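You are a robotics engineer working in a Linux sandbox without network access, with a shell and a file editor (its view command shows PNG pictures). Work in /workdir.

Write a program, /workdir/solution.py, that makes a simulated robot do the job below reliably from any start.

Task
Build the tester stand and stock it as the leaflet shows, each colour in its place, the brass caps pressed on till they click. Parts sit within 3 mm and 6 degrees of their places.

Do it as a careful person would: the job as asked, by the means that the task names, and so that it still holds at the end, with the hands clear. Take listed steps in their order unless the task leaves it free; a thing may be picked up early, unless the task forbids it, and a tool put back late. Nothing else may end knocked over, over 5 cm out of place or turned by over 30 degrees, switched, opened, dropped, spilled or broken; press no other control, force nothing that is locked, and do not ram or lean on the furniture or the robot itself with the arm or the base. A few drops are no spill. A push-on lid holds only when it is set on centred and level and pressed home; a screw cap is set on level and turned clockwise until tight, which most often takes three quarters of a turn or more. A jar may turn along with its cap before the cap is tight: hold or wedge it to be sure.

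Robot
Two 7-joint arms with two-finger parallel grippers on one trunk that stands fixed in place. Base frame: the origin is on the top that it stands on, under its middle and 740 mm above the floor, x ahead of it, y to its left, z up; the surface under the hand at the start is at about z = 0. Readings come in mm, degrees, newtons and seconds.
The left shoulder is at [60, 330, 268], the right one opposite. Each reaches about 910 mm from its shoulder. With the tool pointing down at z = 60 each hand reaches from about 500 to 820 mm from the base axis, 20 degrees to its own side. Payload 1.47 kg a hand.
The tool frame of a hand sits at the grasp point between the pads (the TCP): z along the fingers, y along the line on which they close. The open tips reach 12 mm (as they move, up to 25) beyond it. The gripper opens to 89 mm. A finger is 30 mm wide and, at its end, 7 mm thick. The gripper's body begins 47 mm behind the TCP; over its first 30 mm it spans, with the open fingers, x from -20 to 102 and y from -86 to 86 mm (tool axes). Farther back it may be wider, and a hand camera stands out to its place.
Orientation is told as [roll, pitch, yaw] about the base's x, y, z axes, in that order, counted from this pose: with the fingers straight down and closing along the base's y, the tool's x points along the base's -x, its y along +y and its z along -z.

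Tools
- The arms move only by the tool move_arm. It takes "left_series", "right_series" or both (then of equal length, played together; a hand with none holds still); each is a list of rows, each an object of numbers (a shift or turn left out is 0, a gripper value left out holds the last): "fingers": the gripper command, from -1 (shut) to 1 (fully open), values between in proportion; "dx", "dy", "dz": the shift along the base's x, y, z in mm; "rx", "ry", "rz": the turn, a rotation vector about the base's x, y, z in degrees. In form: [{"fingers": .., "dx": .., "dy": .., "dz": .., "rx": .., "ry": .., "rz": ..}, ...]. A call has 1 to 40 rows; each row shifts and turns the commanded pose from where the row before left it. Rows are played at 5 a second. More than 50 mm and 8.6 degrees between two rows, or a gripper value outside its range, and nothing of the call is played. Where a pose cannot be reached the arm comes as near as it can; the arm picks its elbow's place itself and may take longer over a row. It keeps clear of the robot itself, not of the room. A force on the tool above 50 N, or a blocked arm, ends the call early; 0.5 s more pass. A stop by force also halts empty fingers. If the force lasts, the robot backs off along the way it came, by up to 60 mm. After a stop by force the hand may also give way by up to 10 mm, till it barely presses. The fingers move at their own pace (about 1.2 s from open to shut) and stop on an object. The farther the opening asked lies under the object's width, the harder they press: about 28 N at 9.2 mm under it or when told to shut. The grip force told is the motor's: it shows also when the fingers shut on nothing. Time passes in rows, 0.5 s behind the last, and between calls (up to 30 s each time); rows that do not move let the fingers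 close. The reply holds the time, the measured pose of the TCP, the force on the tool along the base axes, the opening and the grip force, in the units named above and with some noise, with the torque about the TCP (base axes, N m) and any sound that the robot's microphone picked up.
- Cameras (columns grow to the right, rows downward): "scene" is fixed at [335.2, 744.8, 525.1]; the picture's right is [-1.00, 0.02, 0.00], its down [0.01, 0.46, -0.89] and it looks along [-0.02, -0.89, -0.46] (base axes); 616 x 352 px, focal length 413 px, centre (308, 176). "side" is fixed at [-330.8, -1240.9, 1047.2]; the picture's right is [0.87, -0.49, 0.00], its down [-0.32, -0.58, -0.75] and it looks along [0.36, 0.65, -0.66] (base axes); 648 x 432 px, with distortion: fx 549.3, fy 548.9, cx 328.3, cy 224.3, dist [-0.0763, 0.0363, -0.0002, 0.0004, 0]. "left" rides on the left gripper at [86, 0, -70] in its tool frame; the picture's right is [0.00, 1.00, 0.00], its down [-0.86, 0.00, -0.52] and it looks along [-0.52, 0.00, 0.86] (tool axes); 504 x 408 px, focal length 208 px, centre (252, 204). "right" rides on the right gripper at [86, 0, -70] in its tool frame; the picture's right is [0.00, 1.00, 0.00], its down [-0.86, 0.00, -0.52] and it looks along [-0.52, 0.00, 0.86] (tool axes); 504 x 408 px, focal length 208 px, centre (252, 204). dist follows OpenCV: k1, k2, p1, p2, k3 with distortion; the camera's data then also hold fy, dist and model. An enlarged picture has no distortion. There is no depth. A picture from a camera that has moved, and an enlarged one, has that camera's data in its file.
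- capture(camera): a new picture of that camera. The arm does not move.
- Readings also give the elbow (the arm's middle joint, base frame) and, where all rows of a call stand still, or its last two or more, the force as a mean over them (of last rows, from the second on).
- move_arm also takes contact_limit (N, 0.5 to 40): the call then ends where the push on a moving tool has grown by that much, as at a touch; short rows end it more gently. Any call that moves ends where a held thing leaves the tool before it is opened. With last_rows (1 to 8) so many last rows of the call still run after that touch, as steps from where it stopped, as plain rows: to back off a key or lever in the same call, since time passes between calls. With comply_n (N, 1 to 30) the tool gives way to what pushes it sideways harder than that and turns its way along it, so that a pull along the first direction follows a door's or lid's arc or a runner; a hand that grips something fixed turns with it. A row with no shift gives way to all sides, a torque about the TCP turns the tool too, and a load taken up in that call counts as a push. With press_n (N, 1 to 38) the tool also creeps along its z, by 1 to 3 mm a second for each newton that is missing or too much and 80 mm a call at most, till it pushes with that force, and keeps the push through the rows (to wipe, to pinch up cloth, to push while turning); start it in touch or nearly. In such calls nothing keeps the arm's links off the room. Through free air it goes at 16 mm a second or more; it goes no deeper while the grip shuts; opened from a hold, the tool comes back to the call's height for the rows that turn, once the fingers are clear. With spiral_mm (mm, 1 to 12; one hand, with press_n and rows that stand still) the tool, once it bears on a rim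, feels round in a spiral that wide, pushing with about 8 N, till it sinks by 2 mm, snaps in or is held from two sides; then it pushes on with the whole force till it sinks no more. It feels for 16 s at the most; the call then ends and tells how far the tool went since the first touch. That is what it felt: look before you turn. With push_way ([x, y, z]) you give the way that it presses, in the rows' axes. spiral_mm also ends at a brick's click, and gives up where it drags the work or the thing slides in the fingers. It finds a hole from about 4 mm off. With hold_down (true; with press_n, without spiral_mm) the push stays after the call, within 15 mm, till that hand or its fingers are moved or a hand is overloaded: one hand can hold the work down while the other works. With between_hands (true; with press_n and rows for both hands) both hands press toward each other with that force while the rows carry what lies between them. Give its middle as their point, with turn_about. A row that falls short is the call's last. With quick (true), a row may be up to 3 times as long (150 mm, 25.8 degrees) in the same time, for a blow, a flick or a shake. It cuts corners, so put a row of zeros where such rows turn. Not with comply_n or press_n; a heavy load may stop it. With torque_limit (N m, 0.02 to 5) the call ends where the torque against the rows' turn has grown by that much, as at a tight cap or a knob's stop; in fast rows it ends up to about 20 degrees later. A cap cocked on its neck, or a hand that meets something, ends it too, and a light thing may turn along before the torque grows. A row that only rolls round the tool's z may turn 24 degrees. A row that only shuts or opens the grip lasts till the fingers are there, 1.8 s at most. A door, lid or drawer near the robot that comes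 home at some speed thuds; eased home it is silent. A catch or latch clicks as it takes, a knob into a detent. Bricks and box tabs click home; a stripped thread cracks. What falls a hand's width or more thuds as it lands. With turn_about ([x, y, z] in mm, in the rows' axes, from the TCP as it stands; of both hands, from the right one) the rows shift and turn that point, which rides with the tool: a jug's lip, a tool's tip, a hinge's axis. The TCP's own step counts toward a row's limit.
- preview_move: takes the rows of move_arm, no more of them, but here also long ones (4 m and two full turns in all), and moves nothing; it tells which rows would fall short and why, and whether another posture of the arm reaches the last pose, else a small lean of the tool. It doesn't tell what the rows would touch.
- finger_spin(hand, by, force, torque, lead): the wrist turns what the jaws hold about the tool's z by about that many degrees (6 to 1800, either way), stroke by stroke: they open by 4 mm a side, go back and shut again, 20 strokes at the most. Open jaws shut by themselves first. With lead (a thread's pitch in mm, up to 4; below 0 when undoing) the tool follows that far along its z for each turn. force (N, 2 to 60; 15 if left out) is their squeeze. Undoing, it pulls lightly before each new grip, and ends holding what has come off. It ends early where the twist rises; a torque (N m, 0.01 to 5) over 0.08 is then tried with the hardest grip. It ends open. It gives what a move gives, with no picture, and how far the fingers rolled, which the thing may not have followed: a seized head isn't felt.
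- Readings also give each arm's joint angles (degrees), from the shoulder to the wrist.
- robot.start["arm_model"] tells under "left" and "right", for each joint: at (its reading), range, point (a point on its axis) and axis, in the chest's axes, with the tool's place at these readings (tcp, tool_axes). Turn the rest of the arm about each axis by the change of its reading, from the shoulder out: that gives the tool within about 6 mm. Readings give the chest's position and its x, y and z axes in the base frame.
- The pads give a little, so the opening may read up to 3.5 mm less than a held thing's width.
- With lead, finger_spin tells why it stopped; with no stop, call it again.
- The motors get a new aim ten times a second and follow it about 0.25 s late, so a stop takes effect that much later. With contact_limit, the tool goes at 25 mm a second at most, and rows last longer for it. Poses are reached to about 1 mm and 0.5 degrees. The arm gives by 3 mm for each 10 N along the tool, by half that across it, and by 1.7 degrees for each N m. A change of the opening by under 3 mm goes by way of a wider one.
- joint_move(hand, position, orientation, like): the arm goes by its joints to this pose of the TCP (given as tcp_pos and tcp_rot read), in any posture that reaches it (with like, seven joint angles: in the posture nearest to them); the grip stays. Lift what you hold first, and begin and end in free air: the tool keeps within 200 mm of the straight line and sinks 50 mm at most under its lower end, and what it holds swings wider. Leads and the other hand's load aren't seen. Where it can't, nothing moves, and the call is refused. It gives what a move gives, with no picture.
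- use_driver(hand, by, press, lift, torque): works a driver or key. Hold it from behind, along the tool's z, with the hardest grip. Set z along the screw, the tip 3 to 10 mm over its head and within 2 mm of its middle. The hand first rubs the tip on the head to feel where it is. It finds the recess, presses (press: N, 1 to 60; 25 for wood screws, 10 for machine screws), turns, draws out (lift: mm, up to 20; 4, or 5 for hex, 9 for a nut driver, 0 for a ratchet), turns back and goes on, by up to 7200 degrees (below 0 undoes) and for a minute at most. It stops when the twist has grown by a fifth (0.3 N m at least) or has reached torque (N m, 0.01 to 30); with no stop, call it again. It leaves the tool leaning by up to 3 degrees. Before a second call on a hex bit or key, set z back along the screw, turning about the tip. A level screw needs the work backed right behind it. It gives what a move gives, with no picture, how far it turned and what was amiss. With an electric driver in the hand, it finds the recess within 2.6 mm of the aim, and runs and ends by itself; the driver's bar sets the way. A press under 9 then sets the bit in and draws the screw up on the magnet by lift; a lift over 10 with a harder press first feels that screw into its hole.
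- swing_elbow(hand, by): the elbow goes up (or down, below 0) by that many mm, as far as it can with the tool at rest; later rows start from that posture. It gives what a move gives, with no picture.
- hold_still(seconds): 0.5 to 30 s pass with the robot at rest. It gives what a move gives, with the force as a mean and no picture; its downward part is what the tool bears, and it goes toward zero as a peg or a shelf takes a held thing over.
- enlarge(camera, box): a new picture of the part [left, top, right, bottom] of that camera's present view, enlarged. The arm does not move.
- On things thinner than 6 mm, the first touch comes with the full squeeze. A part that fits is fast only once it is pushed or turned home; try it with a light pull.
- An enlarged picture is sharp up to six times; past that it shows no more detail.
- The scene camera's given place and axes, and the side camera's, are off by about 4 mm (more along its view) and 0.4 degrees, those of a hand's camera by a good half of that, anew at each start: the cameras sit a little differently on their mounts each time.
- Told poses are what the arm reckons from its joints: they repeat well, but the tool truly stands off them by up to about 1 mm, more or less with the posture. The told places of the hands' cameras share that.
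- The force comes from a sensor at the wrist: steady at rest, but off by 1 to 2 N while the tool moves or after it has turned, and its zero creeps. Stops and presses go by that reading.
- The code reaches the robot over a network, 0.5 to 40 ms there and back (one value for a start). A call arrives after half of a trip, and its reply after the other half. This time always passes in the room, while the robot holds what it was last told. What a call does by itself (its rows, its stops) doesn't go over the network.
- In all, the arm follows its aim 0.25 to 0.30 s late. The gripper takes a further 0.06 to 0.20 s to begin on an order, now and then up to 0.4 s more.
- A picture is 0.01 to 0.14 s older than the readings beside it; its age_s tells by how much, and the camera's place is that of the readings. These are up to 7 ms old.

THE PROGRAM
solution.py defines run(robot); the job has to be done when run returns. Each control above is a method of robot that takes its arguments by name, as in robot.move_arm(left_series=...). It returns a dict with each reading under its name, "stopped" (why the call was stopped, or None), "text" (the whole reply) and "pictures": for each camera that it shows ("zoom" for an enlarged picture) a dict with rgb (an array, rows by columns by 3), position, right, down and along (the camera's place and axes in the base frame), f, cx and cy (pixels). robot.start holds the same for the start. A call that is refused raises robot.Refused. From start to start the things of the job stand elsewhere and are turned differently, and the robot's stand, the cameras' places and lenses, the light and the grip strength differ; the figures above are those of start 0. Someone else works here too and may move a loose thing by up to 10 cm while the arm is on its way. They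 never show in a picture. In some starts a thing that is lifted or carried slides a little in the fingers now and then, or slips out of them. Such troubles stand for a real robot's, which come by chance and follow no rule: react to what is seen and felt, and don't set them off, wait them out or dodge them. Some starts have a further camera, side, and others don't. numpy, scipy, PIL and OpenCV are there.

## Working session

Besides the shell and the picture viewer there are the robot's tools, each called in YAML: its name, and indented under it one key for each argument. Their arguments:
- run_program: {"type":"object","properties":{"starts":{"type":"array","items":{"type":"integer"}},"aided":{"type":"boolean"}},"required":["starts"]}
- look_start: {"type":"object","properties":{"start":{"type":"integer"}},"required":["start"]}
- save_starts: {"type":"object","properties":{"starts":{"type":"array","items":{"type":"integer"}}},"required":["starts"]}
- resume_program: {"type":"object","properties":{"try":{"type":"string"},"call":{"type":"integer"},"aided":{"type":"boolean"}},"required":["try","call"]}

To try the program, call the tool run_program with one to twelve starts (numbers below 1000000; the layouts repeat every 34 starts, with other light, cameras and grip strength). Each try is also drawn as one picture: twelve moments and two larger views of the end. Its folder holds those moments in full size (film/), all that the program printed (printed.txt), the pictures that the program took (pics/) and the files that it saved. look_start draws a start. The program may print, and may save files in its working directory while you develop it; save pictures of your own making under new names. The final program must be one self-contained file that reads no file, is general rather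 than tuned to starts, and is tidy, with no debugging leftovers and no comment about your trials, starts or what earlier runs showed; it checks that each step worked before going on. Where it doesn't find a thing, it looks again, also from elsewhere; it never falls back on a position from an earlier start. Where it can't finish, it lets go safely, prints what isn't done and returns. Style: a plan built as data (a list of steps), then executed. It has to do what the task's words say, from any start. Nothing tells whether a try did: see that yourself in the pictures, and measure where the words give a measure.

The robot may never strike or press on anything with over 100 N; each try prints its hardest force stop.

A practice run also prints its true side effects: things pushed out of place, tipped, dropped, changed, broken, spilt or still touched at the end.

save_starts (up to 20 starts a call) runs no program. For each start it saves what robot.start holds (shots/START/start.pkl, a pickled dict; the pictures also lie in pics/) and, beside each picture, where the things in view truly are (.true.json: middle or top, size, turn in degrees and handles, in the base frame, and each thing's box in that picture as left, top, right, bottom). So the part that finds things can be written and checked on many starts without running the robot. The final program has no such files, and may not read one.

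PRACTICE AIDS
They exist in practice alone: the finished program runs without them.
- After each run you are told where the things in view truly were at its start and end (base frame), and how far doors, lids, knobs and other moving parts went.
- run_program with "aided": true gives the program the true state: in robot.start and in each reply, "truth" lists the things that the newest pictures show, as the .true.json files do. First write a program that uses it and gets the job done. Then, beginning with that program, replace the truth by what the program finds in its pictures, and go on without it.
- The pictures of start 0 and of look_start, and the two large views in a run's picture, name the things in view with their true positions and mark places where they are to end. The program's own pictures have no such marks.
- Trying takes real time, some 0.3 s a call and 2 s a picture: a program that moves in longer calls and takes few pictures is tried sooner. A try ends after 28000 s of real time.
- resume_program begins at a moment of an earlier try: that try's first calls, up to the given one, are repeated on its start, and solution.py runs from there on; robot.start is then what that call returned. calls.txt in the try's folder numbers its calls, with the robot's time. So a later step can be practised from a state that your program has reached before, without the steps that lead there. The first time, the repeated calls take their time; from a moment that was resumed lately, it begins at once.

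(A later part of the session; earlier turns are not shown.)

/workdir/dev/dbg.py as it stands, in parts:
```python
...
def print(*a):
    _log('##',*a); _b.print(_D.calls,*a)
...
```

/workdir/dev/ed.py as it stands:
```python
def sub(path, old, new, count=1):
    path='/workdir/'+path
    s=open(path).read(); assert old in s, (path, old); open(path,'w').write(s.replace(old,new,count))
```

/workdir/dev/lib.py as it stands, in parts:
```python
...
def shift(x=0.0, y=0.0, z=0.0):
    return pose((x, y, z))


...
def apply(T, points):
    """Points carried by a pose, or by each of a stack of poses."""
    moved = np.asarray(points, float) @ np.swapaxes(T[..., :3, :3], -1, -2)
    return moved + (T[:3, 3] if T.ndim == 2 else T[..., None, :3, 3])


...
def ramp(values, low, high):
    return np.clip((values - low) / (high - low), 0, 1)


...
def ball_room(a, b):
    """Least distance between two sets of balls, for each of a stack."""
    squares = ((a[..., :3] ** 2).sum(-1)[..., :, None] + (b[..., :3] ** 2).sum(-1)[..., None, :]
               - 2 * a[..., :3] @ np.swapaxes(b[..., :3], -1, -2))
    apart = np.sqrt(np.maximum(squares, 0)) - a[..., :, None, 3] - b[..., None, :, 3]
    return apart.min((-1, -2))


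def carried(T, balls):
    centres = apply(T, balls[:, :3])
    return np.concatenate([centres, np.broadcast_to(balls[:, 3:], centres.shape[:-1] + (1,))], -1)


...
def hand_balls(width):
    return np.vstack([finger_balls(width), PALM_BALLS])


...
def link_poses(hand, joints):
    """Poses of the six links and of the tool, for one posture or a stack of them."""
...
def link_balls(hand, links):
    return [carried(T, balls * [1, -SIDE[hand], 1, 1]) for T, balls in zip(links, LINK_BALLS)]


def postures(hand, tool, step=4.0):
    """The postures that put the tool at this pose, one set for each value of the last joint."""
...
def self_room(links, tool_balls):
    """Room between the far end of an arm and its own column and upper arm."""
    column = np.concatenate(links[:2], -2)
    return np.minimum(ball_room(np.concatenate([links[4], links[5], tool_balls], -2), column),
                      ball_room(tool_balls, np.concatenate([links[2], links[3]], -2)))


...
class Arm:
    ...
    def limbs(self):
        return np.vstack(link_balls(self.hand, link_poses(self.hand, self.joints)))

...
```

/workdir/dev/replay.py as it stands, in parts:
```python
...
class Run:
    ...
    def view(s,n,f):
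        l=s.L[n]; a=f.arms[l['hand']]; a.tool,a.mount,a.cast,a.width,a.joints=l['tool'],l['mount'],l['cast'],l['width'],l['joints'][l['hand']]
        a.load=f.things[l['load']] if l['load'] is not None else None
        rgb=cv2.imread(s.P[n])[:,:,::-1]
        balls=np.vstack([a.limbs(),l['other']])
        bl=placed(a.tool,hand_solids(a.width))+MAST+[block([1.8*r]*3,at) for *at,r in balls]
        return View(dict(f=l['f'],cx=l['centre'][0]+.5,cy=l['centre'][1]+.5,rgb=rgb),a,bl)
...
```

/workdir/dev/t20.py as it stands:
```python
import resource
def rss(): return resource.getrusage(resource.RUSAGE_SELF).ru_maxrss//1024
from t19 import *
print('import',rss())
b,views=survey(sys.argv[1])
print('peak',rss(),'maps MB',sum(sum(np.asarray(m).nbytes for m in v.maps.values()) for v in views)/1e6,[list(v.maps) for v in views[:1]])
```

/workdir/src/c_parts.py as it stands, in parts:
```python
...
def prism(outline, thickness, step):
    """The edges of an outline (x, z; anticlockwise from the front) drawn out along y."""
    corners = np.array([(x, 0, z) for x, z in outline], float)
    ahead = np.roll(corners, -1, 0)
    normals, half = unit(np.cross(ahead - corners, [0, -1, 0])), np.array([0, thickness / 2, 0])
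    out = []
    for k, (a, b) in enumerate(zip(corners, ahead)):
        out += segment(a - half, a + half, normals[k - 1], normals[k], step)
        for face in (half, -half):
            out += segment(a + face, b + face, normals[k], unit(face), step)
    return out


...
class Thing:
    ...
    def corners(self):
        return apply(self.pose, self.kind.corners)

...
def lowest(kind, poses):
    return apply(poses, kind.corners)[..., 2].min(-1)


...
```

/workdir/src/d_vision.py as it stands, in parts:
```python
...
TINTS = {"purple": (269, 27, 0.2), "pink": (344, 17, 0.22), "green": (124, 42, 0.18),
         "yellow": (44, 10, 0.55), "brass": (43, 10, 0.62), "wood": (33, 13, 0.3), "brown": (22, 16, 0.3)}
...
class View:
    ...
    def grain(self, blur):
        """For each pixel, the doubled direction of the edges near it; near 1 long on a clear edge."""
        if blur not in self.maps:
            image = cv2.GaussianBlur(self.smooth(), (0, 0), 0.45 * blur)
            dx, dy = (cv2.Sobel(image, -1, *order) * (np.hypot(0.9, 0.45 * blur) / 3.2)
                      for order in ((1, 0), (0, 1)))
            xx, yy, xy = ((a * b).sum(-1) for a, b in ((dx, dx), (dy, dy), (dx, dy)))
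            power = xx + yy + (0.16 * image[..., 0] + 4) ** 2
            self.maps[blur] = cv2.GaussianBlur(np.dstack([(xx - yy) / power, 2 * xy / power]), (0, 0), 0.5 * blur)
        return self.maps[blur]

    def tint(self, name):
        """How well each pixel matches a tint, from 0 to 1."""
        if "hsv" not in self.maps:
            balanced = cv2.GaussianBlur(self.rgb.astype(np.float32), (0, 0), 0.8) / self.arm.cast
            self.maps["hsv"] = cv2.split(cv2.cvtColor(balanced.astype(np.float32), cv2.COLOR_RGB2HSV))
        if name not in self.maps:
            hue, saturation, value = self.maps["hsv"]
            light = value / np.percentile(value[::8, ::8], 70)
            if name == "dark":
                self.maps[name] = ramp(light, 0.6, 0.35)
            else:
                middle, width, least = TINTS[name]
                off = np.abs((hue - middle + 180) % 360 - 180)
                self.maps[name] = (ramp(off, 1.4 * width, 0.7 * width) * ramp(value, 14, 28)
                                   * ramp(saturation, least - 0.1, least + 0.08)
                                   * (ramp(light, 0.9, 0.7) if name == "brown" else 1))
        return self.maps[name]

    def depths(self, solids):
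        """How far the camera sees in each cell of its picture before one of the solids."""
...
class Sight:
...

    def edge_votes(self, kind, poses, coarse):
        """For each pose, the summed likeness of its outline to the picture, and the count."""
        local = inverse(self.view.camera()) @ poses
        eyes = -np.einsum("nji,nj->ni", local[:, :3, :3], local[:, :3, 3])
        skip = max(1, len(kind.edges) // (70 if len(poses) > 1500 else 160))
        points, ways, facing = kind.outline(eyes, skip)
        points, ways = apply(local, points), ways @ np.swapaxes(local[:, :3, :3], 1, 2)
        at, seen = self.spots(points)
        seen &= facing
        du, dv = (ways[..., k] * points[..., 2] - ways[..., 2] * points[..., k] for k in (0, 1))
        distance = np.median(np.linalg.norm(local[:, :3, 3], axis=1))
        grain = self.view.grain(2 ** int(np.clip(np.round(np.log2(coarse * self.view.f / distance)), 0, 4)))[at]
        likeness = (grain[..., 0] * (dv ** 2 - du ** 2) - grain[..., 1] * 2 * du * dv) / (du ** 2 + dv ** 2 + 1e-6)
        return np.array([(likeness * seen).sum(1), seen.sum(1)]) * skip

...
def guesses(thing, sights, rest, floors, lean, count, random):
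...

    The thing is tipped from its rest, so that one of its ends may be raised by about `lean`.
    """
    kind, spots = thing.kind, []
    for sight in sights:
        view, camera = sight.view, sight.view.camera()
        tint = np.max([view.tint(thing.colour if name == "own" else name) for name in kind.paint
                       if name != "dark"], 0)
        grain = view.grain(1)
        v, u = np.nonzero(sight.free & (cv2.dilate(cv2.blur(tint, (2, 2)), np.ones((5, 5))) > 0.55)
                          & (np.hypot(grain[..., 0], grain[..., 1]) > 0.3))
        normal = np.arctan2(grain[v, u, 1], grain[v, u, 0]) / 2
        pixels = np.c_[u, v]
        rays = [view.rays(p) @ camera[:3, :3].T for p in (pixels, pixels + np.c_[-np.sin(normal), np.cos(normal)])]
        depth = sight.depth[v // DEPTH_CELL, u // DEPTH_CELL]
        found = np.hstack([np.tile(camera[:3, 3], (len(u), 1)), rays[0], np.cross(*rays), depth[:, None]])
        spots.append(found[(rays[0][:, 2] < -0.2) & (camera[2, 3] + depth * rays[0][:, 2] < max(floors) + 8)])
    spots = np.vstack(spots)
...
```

```bash
cd /workdir/dev && python3 - <<'E'
from ed import sub
sub('src/d_vision.py','''            self.maps[blur] = cv2.GaussianBlur(np.dstack([(xx - yy) / power, 2 * xy / power]), (0, 0), 0.5 * blur)
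''','''            doubled = np.dstack([(xx - yy) / power, 2 * xy / power])
            self.maps[blur] = np.float16(cv2.GaussianBlur(doubled, (0, 0), 0.5 * blur))
''')
sub('src/d_vision.py','''        if "hsv" not in self.maps:
            balanced = cv2.GaussianBlur(self.rgb.astype(np.float32), (0, 0), 0.8) / self.arm.cast
            self.maps["hsv"] = cv2.split(cv2.cvtColor(balanced.astype(np.float32), cv2.COLOR_RGB2HSV))
        if name not in self.maps:
            hue, saturation, value = self.maps["hsv"]
            light = value / np.percentile(value[::8, ::8], 70)
            if name == "dark":
                self.maps[name] = ramp(light, 0.6, 0.35)
            else:
                middle, width, least = TINTS[name]
                off = np.abs((hue - middle + 180) % 360 - 180)
                self.maps[name] = (ramp(off, 1.4 * width, 0.7 * width) * ramp(value, 14, 28)
                                   * ramp(saturation, least - 0.1, least + 0.08)
                                   * (ramp(light, 0.9, 0.7) if name == "brown" else 1))
        return self.maps[name]
''','''        if name not in self.maps:
            balanced = cv2.GaussianBlur(np.float32(self.rgb), (0, 0), 0.8) / np.float32(self.arm.cast)
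            hue, saturation, value = cv2.split(cv2.cvtColor(balanced, cv2.COLOR_RGB2HSV))
            light = value / np.percentile(value[::8, ::8], 70)
            if name == "dark":
                match = ramp(light, 0.6, 0.35)
            else:
                middle, width, least = TINTS[name]
                off = np.abs((hue - middle + 180) % 360 - 180)
                match = (ramp(off, 1.4 * width, 0.7 * width) * ramp(saturation, least - 0.1, least + 0.08)
                         * ramp(value, 14, 28) * (ramp(light, 0.9, 0.7) if name == "brown" else 1))
            self.maps[name] = np.float16(match)
        return self.maps[name]
''')
sub('src/d_vision.py','''    def edge_votes(self, kind, poses, coarse):''','''    def edge_votes(self, kind, poses, coarse, skip):''')
sub('src/d_vision.py','''        skip = max(1, len(kind.edges) // (70 if len(poses) > 1500 else 160))
''','')
sub('src/d_vision.py','''    out = []
    for part in np.array_split(poses, len(poses) // 4000 + 1):
        total, count = sum(s.edge_votes(thing.kind, part, coarse) for s in sights)
''','''    """How much the pictures look as if the thing had each of the poses, to within `coarse` mm."""
    out, skip = [], max(1, len(thing.kind.edges) // (70 if len(poses) > 1500 else 160))
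    for part in np.array_split(poses, len(poses) // 700 + 1):
        total, count = sum(s.edge_votes(thing.kind, part, coarse, skip) for s in sights)
''')
sub('src/d_vision.py','''        grain = view.grain(1)
        v, u = np.nonzero(sight.free & (cv2.dilate(cv2.blur(tint, (2, 2)), np.ones((5, 5))) > 0.55)''','''        grain = np.float32(view.grain(1))
        v, u = np.nonzero(sight.free & (cv2.dilate(cv2.blur(np.float32(tint), (2, 2)), np.ones((5, 5))) > 0.55)''')
sub('src/c_parts.py','''    return apply(poses, kind.corners)[..., 2].min(-1)''','''    return (poses[..., 2, :3] @ kind.corners.T).min(-1) + poses[..., 2, 3]''')
E
cd /workdir && ./build.sh dev/dbg.py && cd dev && python3 t20.py 025_start11
```

```text
import 84
025_start11 110s missing [] pinned 9 | shelf [239, -691, 16] t13 73/95 | pink seru [485, 172, 42] t45 56/92 | yellow se [217, 268, 48] t0 44/48 | brass cap [233, -6, 15] t0 67/93 | brass cap [159, 196, 6] t0 68/88
peak 270 maps MB 68.178432 [['blinds', 'wood', 'smooth', 1, 2, 'green', 4, 'purple', 'pink', 'yellow', 'brown', 'dark', 'brass']]
```

```bash
cd /workdir && sed -n '/^ 49[0-9] /,/^ 55[0-9] .*##/p' runs/031_start46/log.txt | grep -v "  fit" | cut -c1-190 | head -60; cat dev/replay.py | head -60
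```

```text
 490  897   play r 4 [0. 0. 0. 0. 0. 0.] w22.8 F [-0.6  0.1  7.5] err [0. 0. 0. 0. 0. 0.] moved [ 0.9  0.2 -0.5] 
 491  898 SINK brass cap at -110 mm True proud 0.0 calls 3 at [-0.7 -0.3 -0.  -0.  -0.   0.5]
 492  900   play r 1 [0. 0. 0. 0. 0. 0.] w30.4 F [0.  0.4 0. ] err [ 0.   0.  -0.1  0.   0.   0. ] moved [ 0.   0.  -0.1] 
 493  901   play r 5 [ 0.  0. 50.  0.  0.  0.] w30.4 F [0.1 0.  0.3] err [-0.3 -0.2  0.1  0.1 -0.1 -0. ] moved [-0.3 -0.2 50.2] 
 495  901 PICK brass cap [112. 233.   7.] tilt 0 left 2.8 w23.2 lean -37 to [108.  -8. 229.] tilt 0
 496  905   swing r [-29, -10, -1, 65, 0, 80, 0] [ 463. -563.  704.] dq 1
 497  907   swing l [-14, -27, -10, 89, 2, 93, -4] [379. 479. 587.] dq 0
 498  909   swing l [33, -37, -3, 164, 11, 89, 17] [129. 231. 151.] dq 1
 501  914   play l 4 [  0.4  -0.6 -98.2   0.    0.   -0.4] w38.8 F [-0.2  0.5  0.1] err [ 0.1  0.   0.2 -0.1  0.1 -0.2] moved [  0.4  -1.1 -97.6] 
 502  914 ## brass cap at +110 mm: the brass cap has moved
 503  917   play l 7 [  0.   0. 100.   0.   0.   0.] w38.8 F [-0.3  0.  -0.3] err [ 0.5  0.2  0.6 -0.1  0.  -0.2] moved [  0.4   0.2 100.4] 
 504  919   play l 1 [0. 0. 0. 0. 0. 0.] w88.8 F [ 0.2  0.1 -0.1] err [ 0.4  0.4  0.3 -0.1  0.1 -0.2] moved [-0.1  0.2 -0.3] 
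 505  919 PICK brass cap [112. 232.   7.] tilt 0 left 2.3 w23.2 lean -37 to [108.  -8. 229.] tilt 0
 506  920   swing l [33, -35, -2, 164, 11, 86, 16] [130. 230. 142.] dq 1
 508  923   play l 3 [  0.1   0.  -88.   -0.    0.   -0. ] w39.6 F [ 0.2 -0.3 -0.1] err [0. 0. 0. 0. 0. 0.] moved [ -0.1   0.1 -47.1] 
 508  923 ## brass cap at +110 mm: something is in the way of the brass cap
 509  925   play l 5 [ 0.  0. 60.  0.  0.  0.] w39.6 F [ 0.3 -0.1 -0.4] err [-0.2 -0.3  0.3 -0.  -0.1  0.1] moved [-0.2 -0.3 60.3] 
 510  927   play l 1 [0. 0. 0. 0. 0. 0.] w88.8 F [ 0.1  0.3 -0.1] err [-0.2 -0.3  0.1 -0.  -0.1 -0. ] moved [ 0.   0.  -0.2] 
 512  937   swing l [123, -50, 8, 140, -14, 113, 127] [ 24. 196. 332.] dq 7
 513  937 REFUSED joint_move it found no way there; nothing moved
 514  937 REFUSED joint_move it found no way there; nothing moved
 515  938   swing l [126, -60, -1, 145, -16, 112, 137] [ 56. 200. 318.] dq 2
 516  938 REFUSED joint_move it found no way there; nothing moved
 517  941   play l 3 [ 22.1   3.3 -22.7  -5.3   6.2  10.8] w88.8 F [-0.2 -0.4  0.1] err [ 0.8  0.4 -0.2  0.2 -0.  -0. ] moved [ 22.2   3.9 -23.5] 
 517  941   swing l [105, -69, 2, 152, -12, 105, 130] [ 79. 203. 294.] dq 19
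 517  941   swing l [105, -69, 2, 152, -12, 105, 130] [ 79. 203. 294.] dq 19
 518  941 REFUSED joint_move it found no way there; nothing moved
 519  941 REFUSED joint_move it found no way there; nothing moved
 520  943   play l 3 [ 12.5   4.  -24.4  -5.1   6.6   9.9] w88.8 F [ 0.4 -0.3  0.1] err [ 0.8 -0.3  0.6 -0.1  0.1 -0. ] moved [ 12.5   3.3 -23.6] 
 520  943   swing l [90, -77, 1, 158, -7, 100, 126] [ 91. 207. 270.] dq 26
 521  943 REFUSED joint_move it found no way there; nothing moved
 522  946   play l 2 [ -6.5  -2.7 -33.3  -1.4   7.9   7.6] w88.8 F [ 0.1 -0.3  0.2] err [ 0.7  0.5  0.6 -0.1  0.1  0.2] moved [ -6.6  -2.  -33.3] 
 522  946   swing l [86, -81, -4, 164, -4, 96, 130] [ 85. 205. 237.] dq 40
 522  946   swing l [86, -81, -4, 164, -4, 96, 130] [ 85. 205. 237.] dq 40
 522  946   swing l [86, -81, -4, 164, -4, 96, 130] [ 85. 205. 237.] dq 40
 523  946 REFUSED joint_move it found no way there; nothing moved
 524  946 REFUSED joint_move it found no way there; nothing moved
 525  947   swing l [89, -82, -5, 164, -5, 98, 133] [ 84. 209. 240.] dq 6
 526  947 REFUSED joint_move it found no way there; nothing moved
 527  948   play l 1 [ 0.2  1.6  0.9 -0.  -0.  -0.1] w88.8 F [-0.1 -0.1  0.2] err [0.7 0.2 0.7 0.1 0.1 0.1] moved [0.2 1.9 1.2] 
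 527  948   swing l [89, -82, -5, 163, -5, 99, 133] [ 84. 210. 241.] dq 16
 527  948   swing l [89, -82, -5, 163, -5, 99, 133] [ 84. 210. 241.] dq 16
 528  948 REFUSED joint_move it found no way there; nothing moved
 529  948 REFUSED joint_move it found no way there; nothing moved
 530  950   play l 1 [ 1.   2.1  1.4  0.   0.  -0. ] w88.8 F [ 0.   0.1 -0.1] err [0.8 0.1 0.2 0.2 0.2 0.2] moved [1.1 2.  0.9] 
 530  950   swing l [89, -83, -6, 163, -5, 99, 133] [ 85. 212. 242.] dq 18
 531  950 REFUSED joint_move it found no way there; nothing moved
 532  951   play l 1 [-0.1 -8.2 -5.4  0.3  0.  -0. ] w88.8 F [0.2 0.1 0.2] err [ 0.4  0.5  0.  -0.1  0.1  0.2] moved [-0.5 -7.8 -5.6] 
 532  951   swing l [89, -81, -5, 164, -5, 97, 133] [ 84. 205. 237.] dq 37
 532  951   swing l [89, -81, -5, 164, -5, 97, 133] [ 84. 205. 237.] dq 37
 532  951   swing l [89, -81, -5, 164, -5, 97, 133] [ 84. 205. 237.] dq 37
 533  951 REFUSED joint_move it found no way there; nothing moved
 534  951 REFUSED joint_move it found no way there; nothing moved
 535  952   swing l [92, -82, -6, 164, -6, 98, 135] [ 84. 208. 239.] dq 7
 536  952 REFUSED joint_move it found no way there; nothing moved
 537  953   play l 1 [ 0.1  1.3  0.8 -0.  -0.1 -0.1] w88.8 F [-0.1  0.   0.4] err [ 0.1 -0.4  0.1  0.1  0.2  0.2] moved [-0.2  0.8  1.3] 
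 537  953   swing l [92, -82, -6, 164, -6, 98, 135] [ 83. 209. 240.] dq 16
 537  953   swing l [92, -82, -6, 164, -6, 98, 135] [ 83. 209. 240.] dq 16
 538  953 REFUSED joint_move it found no way there; nothing moved
 539  953 REFUSED joint_move it found no way there; nothing moved
from vis import *
import lib
np.set_printoptions(suppress=True,precision=1,linewidth=200)
K={k.name:k for k in (LEAFLET,BASE,RACK,BOARD,CHEEK,POST,SIGN,PLATE,SHELF,BOTTLE,JAR,CAP)}
class Run:
    def __init__(s,d):
        s.d=glob.glob(f'/workdir/runs/{d}*')[0] if not d.startswith('/') else d
        s.L={l['n']:l for l in pickle.load(open(s.d+'/looks.pkl','rb'))}
        P=sorted((p for p in glob.glob(s.d+'/pics/*.png') if '/000_' not in p),key=lambda p:int(p.split('/')[-1].split('_')[0])); s.P=dict(zip(sorted(s.L),P[max(len(P)-len(s.L),0):]))
    def finder(s,n):
        l=s.L[n]; f=Finder.__new__(Finder); f.random=np.random.default_rng(0); f.keep_out=[]; f.sockets=[]; f.arms={h:Arm(h) for h in HANDS}; f.things=[]
        for k,c,T,h in l['things']:
            t=Thing(K[k],c); t.pose=T; f.things.append(t)
        return f
    def view(s,n,f):
        l=s.L[n]; a=f.arms[l['hand']]; a.tool,a.mount,a.cast,a.width,a.joints=l['tool'],l['mount'],l['cast'],l['width'],l['joints'][l['hand']]
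        a.load=f.things[l['load']] if l['load'] is not None else None
        rgb=cv2.imread(s.P[n])[:,:,::-1]
        balls=np.vstack([a.limbs(),l['other']])
        bl=placed(a.tool,hand_solids(a.width))+MAST+[block([1.8*r]*3,at) for *at,r in balls]
        return View(dict(f=l['f'],cx=l['centre'][0]+.5,cy=l['centre'][1]+.5,rgb=rgb),a,bl)
    def after(s,n):
        ks=sorted(s.L); i=ks.index(n)
        while i+1<len(ks) and ks[i+1]==ks[i]+1: i+=1
        return ks[min(i+1,len(ks)-1)]
def paint(f,v,scale=1,gain=1.4,only=None):
    im=cv2.resize(np.clip(v.rgb[:,:,::-1]*gain,0,255).astype(np.uint8),None,fx=scale,fy=scale,interpolation=cv2.INTER_CUBIC)
    for th in only or f.things:
        if th.pose is None: continue
        m=f.sights(th,[v])[0].matches(th.kind,th.pose,2)
        if m is None: continue
        for u,w in ((v.pixels(apply(inverse(v.camera()),m.points))+0.5)*scale-0.5).round().astype(int):
            if u>=0 and w>=0: im[w:w+2,u:u+2]=(0,255,0) if th is v.arm.load else (0,0,255)
    return im
if __name__=='__main__':
    ims=[]
    for a in sys.argv[1:]:
        if '_' in a: R=Run(a); continue
        n=min(k for k in R.L if k>=int(a)); f=R.finder(R.after(n)); l=R.L[n]; l2=R.L[R.after(n)]
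        if l['load'] is not None:
            f.things[l['load']].pose=l['tool']@inverse(l2['tool'])@f.things[l['load']].pose if l2['load']==l['load'] else l['things'][l['load']][2]
        im=paint(f,R.view(n,f)); cv2.putText(im,str(n),(3,13),0,.45,(0,255,255),1); ims.append(im)
    mont(ims,min(len(ims),3 if len(ims) in(3,5,6,9) else 4))
```

```bash
cd /workdir && grep -E "PICK|##|DRAG|EXAMINED" runs/031_start46/log.txt | tail -22 | cut -c1-150; grep -c REFUSED runs/031_*/log.txt; grep -h REFUSED runs/031_*/log.txt | cut -c11-120 | sort | uniq -c
```

```text
 471  862 PICK brass cap [449.  79.   7.] tilt 0 right 0.3 w23.2 lean 0 to [ 274. -153.  229.] tilt 0
 495  901 PICK brass cap [112. 233.   7.] tilt 0 left 2.8 w23.2 lean -37 to [108.  -8. 229.] tilt 0
 502  914 ## brass cap at +110 mm: the brass cap has moved
 505  919 PICK brass cap [112. 232.   7.] tilt 0 left 2.3 w23.2 lean -37 to [108.  -8. 229.] tilt 0
 508  923 ## brass cap at +110 mm: something is in the way of the brass cap
 549  982 EXAMINED brass cap ([111.0, 232.0, 7.0], 0)
 549  982 PICK brass cap [111. 232.   7.] tilt 0 left 3.1 w23.2 lean -37 to [108.  -8. 229.] tilt 0
 552  990 ## brass cap at +110 mm: something is in the way of the brass cap
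 616 1101 EXAMINED brass cap ([111.0, 232.0, 7.0], 0)
 616 1101 PICK brass cap [111. 232.   7.] tilt 0 left 3.0 w23.2 lean -37 to [108.  -8. 229.] tilt 0
 619 1108 ## brass cap at +110 mm: something is in the way of the brass cap
 658 1168 EXAMINED brass cap ([111.0, 232.0, 7.0], 0)
 658 1168 DRAG brass cap [111. 232.   7.] 1.7 [ -0. -40.   0.]
 686 1244 EXAMINED brass cap ([109.0, 228.0, 6.0], 0)
 686 1244 PICK brass cap [109. 228.   6.] tilt 0 left 2.8 w23.2 lean -37 to [108.  -8. 229.] tilt 0
 691 1256 ## brass cap at +110 mm: something is in the way of the brass cap
 704 1300 EXAMINED brass cap ([109.0, 228.0, 8.0], 5)
 704 1300 PICK brass cap [109. 228.   8.] tilt 5 left 3.4 w23.2 lean -30 to [108.  -8. 229.] tilt 0
 708 1308 ## brass cap at +110 mm: something is in the way of the brass cap
 744 1392 EXAMINED brass cap ([109.0, 228.0, 6.0], 0)
 744 1392 PICK brass cap [109. 228.   6.] tilt 0 left 4.3 w23.2 lean -30 to [108.  -8. 229.] tilt 0
 793 1477 ## The stand is built and stocked.
runs/031_start40/log.txt:1
runs/031_start41/log.txt:0
runs/031_start42/log.txt:0
runs/031_start43/log.txt:1
runs/031_start44/log.txt:0
runs/031_start45/log.txt:0
runs/031_start46/log.txt:54
runs/031_start47/log.txt:1
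runs/031_start48/log.txt:2
runs/031_start49/log.txt:0
runs/031_start50/log.txt:0
runs/031_start51/log.txt:0
     59 REFUSED joint_move it found no way there; nothing moved
```

```bash
cd /workdir && awk '$1>=549 && $1<=553' runs/031_start46/log.txt | grep -v "  fit" | cut -c1-190; awk '$1>=686 && $1<=709' runs/031_start46/log.txt | grep -v "  fit" | cut -c1-190;  awk '$1>=744 && $1<=756' runs/031_start46/log.txt | grep -v "  fit" | cut -c1-190; sed -n '506,510p' runs/031_start46/calls.txt
```

```text
 549  982   search brass cap ('60/85 n162', [111.0, 232.0, 7.0], 7) 
 549  982 EXAMINED brass cap ([111.0, 232.0, 7.0], 0)
 549  982 PICK brass cap [111. 232.   7.] tilt 0 left 3.1 w23.2 lean -37 to [108.  -8. 229.] tilt 0
 550  986   swing l [32, -35, 0, 164, 12, 87, 16] [129. 229. 142.] dq 0
 552  990   play l 3 [  1.2   0.1 -88.4  -0.   -0.    0.2] w38.8 F [ 0.2  0.2 -0.1] err [0. 0. 0. 0. 0. 0.] moved [  0.6   0.5 -48.2] 
 552  990 ## brass cap at +110 mm: something is in the way of the brass cap
 553  992   play l 5 [ 0.  0. 60.  0.  0.  0.] w38.8 F [0.1 0.6 0. ] err [-0.6  0.3  0.2 -0.2 -0.3  0.6] moved [-0.6  0.3 60.2] 
 686 1244   search brass cap ('54/93 n200', [108.0, 228.0, 6.0], 7) 
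 686 1244 EXAMINED brass cap ([109.0, 228.0, 6.0], 0)
 686 1244 PICK brass cap [109. 228.   6.] tilt 0 left 2.8 w23.2 lean -37 to [108.  -8. 229.] tilt 0
 687 1249   swing l [129, -60, -20, 149, -16, 103, 56] [ 60. 173. 271.] dq 1
 688 1251   swing l [66, -27, -4, 147, 17, 111, 23] [ 45. 196. 248.] dq 2
 689 1252   swing l [33, -35, 0, 164, 12, 86, 16] [126. 225. 142.] dq 0
 691 1256   play l 3 [  0.4   0.5 -87.8  -0.    0.    0.2] w39.2 F [0.2 0.3 0. ] err [0. 0. 0. 0. 0. 0.] moved [ -0.1  -0.4 -49.7] 
 691 1256 ## brass cap at +110 mm: something is in the way of the brass cap
 692 1257   play l 5 [ 0.  0. 60.  0.  0.  0.] w39.2 F [-0.1  0.1 -0.6] err [-0.2  0.6 -0.5 -0.  -0.2 -0. ] moved [-0.2  0.6 59.5] 
 693 1259   play l 1 [0. 0. 0. 0. 0. 0.] w88.8 F [-0.1 -0.3  0.2] err [-0.2  0.6 -0.2  0.   0.   0. ] moved [0.  0.  0.3] 
 695 1264   swing l [140, -56, 17, 151, 14, 86, 120] [-145.  276.  260.] dq 1
 696 1266   swing l [124, -96, -29, 172, -30, 103, 165] [ 82. 201. 177.] dq 3
 698 1273   swing l [75, -75, -32, 147, 6, 84, 114] [176. 155. 373.] dq 51
 699 1275   swing l [118, -65, -35, 137, 6, 119, 43] [ 64. 236. 360.] dq 5
 700 1277   swing l [126, -97, -30, 172, -31, 104, -13] [ 81. 200. 177.] dq 1
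 702 1294   swing l [129, -63, -12, 122, -13, 120, -18] [ 82. 201. 437.] dq 5
 703 1297   swing l [59, -27, -24, 67, -6, 109, -26] [343. 241. 673.] dq 2
 704 1300   swing l [-30, -10, 0, 65, 0, 80, 0] [463. 563. 705.] dq 0
 704 1300   search brass cap ('65/90 n126', [108.0, 228.0, 7.0], 6) 
 704 1300 EXAMINED brass cap ([109.0, 228.0, 8.0], 5)
 704 1300 PICK brass cap [109. 228.   8.] tilt 5 left 3.4 w23.2 lean -30 to [108.  -8. 229.] tilt 0
 705 1303   swing l [-20, -34, 6, 95, 0, 83, -15] [404. 400. 619.] dq 0
 706 1305   swing l [28, -43, 2, 166, 14, 88, 12] [125. 226. 151.] dq 1
 708 1308   play l 4 [ -0.9  -0.8 -97.9   3.4  -4.2  -0.2] w39.2 F [0. 0. 0.] err [0. 0. 0. 0. 0. 0.] moved [  0.   -0.1 -54.2] 
 708 1308 ## brass cap at +110 mm: something is in the way of the brass cap
 709 1310   play l 5 [ 0.  0. 60.  0.  0.  0.] w39.2 F [0.1 0.1 0.2] err [ 0.3 -0.1  0.4 -0.1 -0.2  0.1] moved [ 0.3 -0.1 60.4] 
 744 1392   search brass cap ('45/92 n200', [109.0, 230.0, 5.0], 15) 
 744 1392 EXAMINED brass cap ([109.0, 228.0, 6.0], 0)
 744 1392 PICK brass cap [109. 228.   6.] tilt 0 left 4.3 w23.2 lean -30 to [108.  -8. 229.] tilt 0
 745 1399   swing l [54, -44, 28, 157, 4, 86, -6] [112. 176. 181.] dq 0
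 746 1401   swing l [85, -41, 1, 166, -8, 84, -15] [106. 214. 141.] dq 1
 748 1406   play l 3 [  0.5  -0.  -87.5   0.    0.    0.4] w38.8 F [-0.1 -0.2  0. ] err [ 0.1  0.2  0.6 -0.1 -0.3  0.1] moved [  0.5   0.  -86.5] 
 750 1408   play l 8 [  0.1  -0.3 -21.6  -0.    0.    0.1] w38.8 F [0.1 0.1 0. ] err [-0.   0.  -0.1 -0.  -0.3  0. ] moved [  0.   -0.5 -22.3] 
 751 1410   play l 1 [0. 0. 0. 0. 0. 0.] w22.8 F [ 0.1 -0.1  0.5] err [-0.  -0.2  0.  -0.  -0.3  0. ] moved [ 0.  -0.2  0.1] 
 752 1412   play l 8 [  0.   0. 130.   0.   0.   0.] w22.8 F [-0.1 -0.1  0. ] err [-0.4  1.1 -0.1  0.1 -0.1  0. ] moved [ -0.4   1.3 129.9] 
 753 1414   swing l [75, -34, 15, 143, -8, 98, -21] [104. 149. 252.] dq 1
 754 1415   swing l [53, -7, 40, 111, -14, 98, -38] [ 98. -20. 304.] dq 1
506 920.6 s enlarge
507 923.4 s move_arm
508 925.3 s move_arm
509 927.1 s move_arm
510 927.3 s capture
```

```bash
cd /workdir/dev && cat > t21.py <<'E'
from lib import *
np.set_printoptions(suppress=True,precision=1,linewidth=200)
def show(hand,q,dzs,w=39):
    T=link_poses(hand,np.array(q,float))[-1]; like=np.array(q,float)
    print('tool z',T[:3,2].round(2),'x',T[:3,0].round(2))
    for dz in dzs:
        J=postures(hand,shift(z=dz)@T,1.0); j=J[np.argmin(((J-like)**2).sum(1))]; like=j
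        L=link_poses(hand,j); limbs=link_balls(hand,L); tool=carried(L[-1],hand_balls(w))
        parts={'l4':limbs[4],'l5':limbs[5],'tool':tool}
        print(dz,j.round(),'self %.0f'%self_room(limbs,tool),{f'{k}-{i}':round(float(ball_room(v,limbs[i]))) for k,v in parts.items() for i in range(3)},'l3-0 %.0f'%ball_room(limbs[3],limbs[0]))
show('left',[33,-35,-2,164,11,86,16],[0,-20,-47,-70,-88,-110])
show('left',[28,-43,2,166,14,88,12],[0,-54,-98,-120])
show('left',[85,-41,1,166,-8,84,-15],[0,-47,-88,-110])
E
python3 t21.py; grep -n "508\|507" ../runs/031_start46/calls.txt | head -4; ls ../runs/031_start46/pics | sed -n '/^50[0-9]/p'
```

```text
tool z [-0.6  0.1 -0.8] x [ 0.8 -0.2 -0.6]
0 [ 33. -35.  -2. 164.  11.  86.  16.] self 43 {'l4-0': 119, 'l4-1': 94, 'l4-2': 119, 'l5-0': 119, 'l5-1': 126, 'l5-2': 227, 'tool-0': 43, 'tool-1': 76, 'tool-2': 269} l3-0 138
-20 [ 33. -32.  -2. 166.  11.  81.  15.] self 43 {'l4-0': 111, 'l4-1': 88, 'l4-2': 116, 'l5-0': 120, 'l5-1': 127, 'l5-2': 224, 'tool-0': 43, 'tool-1': 81, 'tool-2': 279} l3-0 132
-47 [ 34. -27.  -3. 168.  12.  74.  14.] self 41 {'l4-0': 101, 'l4-1': 81, 'l4-2': 113, 'l5-0': 110, 'l5-1': 123, 'l5-2': 222, 'tool-0': 41, 'tool-1': 93, 'tool-2': 292} l3-0 125
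-70 [ 36. -22.  -4. 169.  12.  68.  13.] self 41 {'l4-0': 96, 'l4-1': 77, 'l4-2': 112, 'l5-0': 104, 'l5-1': 118, 'l5-2': 220, 'tool-0': 41, 'tool-1': 107, 'tool-2': 304} l3-0 121
-88 [ 37. -17.  -5. 170.  13.  63.  12.] self 37 {'l4-0': 92, 'l4-1': 75, 'l4-2': 111, 'l5-0': 101, 'l5-1': 117, 'l5-2': 219, 'tool-0': 37, 'tool-1': 119, 'tool-2': 314} l3-0 119
-110 [ 38. -11.  -5. 170.  14.  57.  10.] self 37 {'l4-0': 90, 'l4-1': 75, 'l4-2': 110, 'l5-0': 99, 'l5-1': 116, 'l5-2': 219, 'tool-0': 37, 'tool-1': 133, 'tool-2': 326} l3-0 119
tool z [-0.5  0.1 -0.8] x [ 0.8 -0.2 -0.5]
0 [ 28. -43.   2. 166.  14.  88.  12.] self 43 {'l4-0': 108, 'l4-1': 87, 'l4-2': 116, 'l5-0': 107, 'l5-1': 109, 'l5-2': 224, 'tool-0': 43, 'tool-1': 59, 'tool-2': 263} l3-0 131
-54 [ 28. -35.   4. 171.  16.  75.   9.] self 42 {'l4-0': 84, 'l4-1': 70, 'l4-2': 109, 'l5-0': 93, 'l5-1': 100, 'l5-2': 217, 'tool-0': 42, 'tool-1': 77, 'tool-2': 289} l3-0 115
-98 [ 28. -24.   5. 173.  19.  62.   6.] self 38 {'l4-0': 72, 'l4-1': 63, 'l4-2': 105, 'l5-0': 81, 'l5-1': 87, 'l5-2': 214, 'tool-0': 38, 'tool-1': 102, 'tool-2': 314} l3-0 107
-120 [ 28. -17.   6. 174.  20.  55.   4.] self 39 {'l4-0': 69, 'l4-1': 62, 'l4-2': 105, 'l5-0': 79, 'l5-1': 84, 'l5-2': 214, 'tool-0': 39, 'tool-1': 117, 'tool-2': 326} l3-0 106
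tool z [ 0.1  0.5 -0.9] x [-0.2 -0.8 -0.5]
0 [ 85. -41.   1. 166.  -8.  84. -15.] self 48 {'l4-0': 118, 'l4-1': 87, 'l4-2': 116, 'l5-0': 113, 'l5-1': 126, 'l5-2': 224, 'tool-0': 48, 'tool-1': 95, 'tool-2': 271} l3-0 131
-47 [ 85. -33.  -0. 170.  -9.  72. -13.] self 45 {'l4-0': 100, 'l4-1': 73, 'l4-2': 110, 'l5-0': 97, 'l5-1': 108, 'l5-2': 218, 'tool-0': 45, 'tool-1': 109, 'tool-2': 294} l3-0 117
-88 [ 85. -24.  -1. 173. -11.  60. -11.] self 41 {'l4-0': 90, 'l4-1': 65, 'l4-2': 106, 'l5-0': 85, 'l5-1': 97, 'l5-2': 215, 'tool-0': 41, 'tool-1': 126, 'tool-2': 316} l3-0 109
-110 [ 84. -17.   0. 173. -12.  53. -10.] self 42 {'l4-0': 88, 'l4-1': 64, 'l4-2': 106, 'l5-0': 82, 'l5-1': 93, 'l5-2': 215, 'tool-0': 42, 'tool-1': 137, 'tool-2': 329} l3-0 108
283:283 508.2 s joint_move
284:284 508.5 s capture
285:285 508.9 s enlarge
507:507 923.4 s move_arm
500_zoom.json
500_zoom.png
507_right.json
507_right.png
508_zoom.json
508_zoom.png
```

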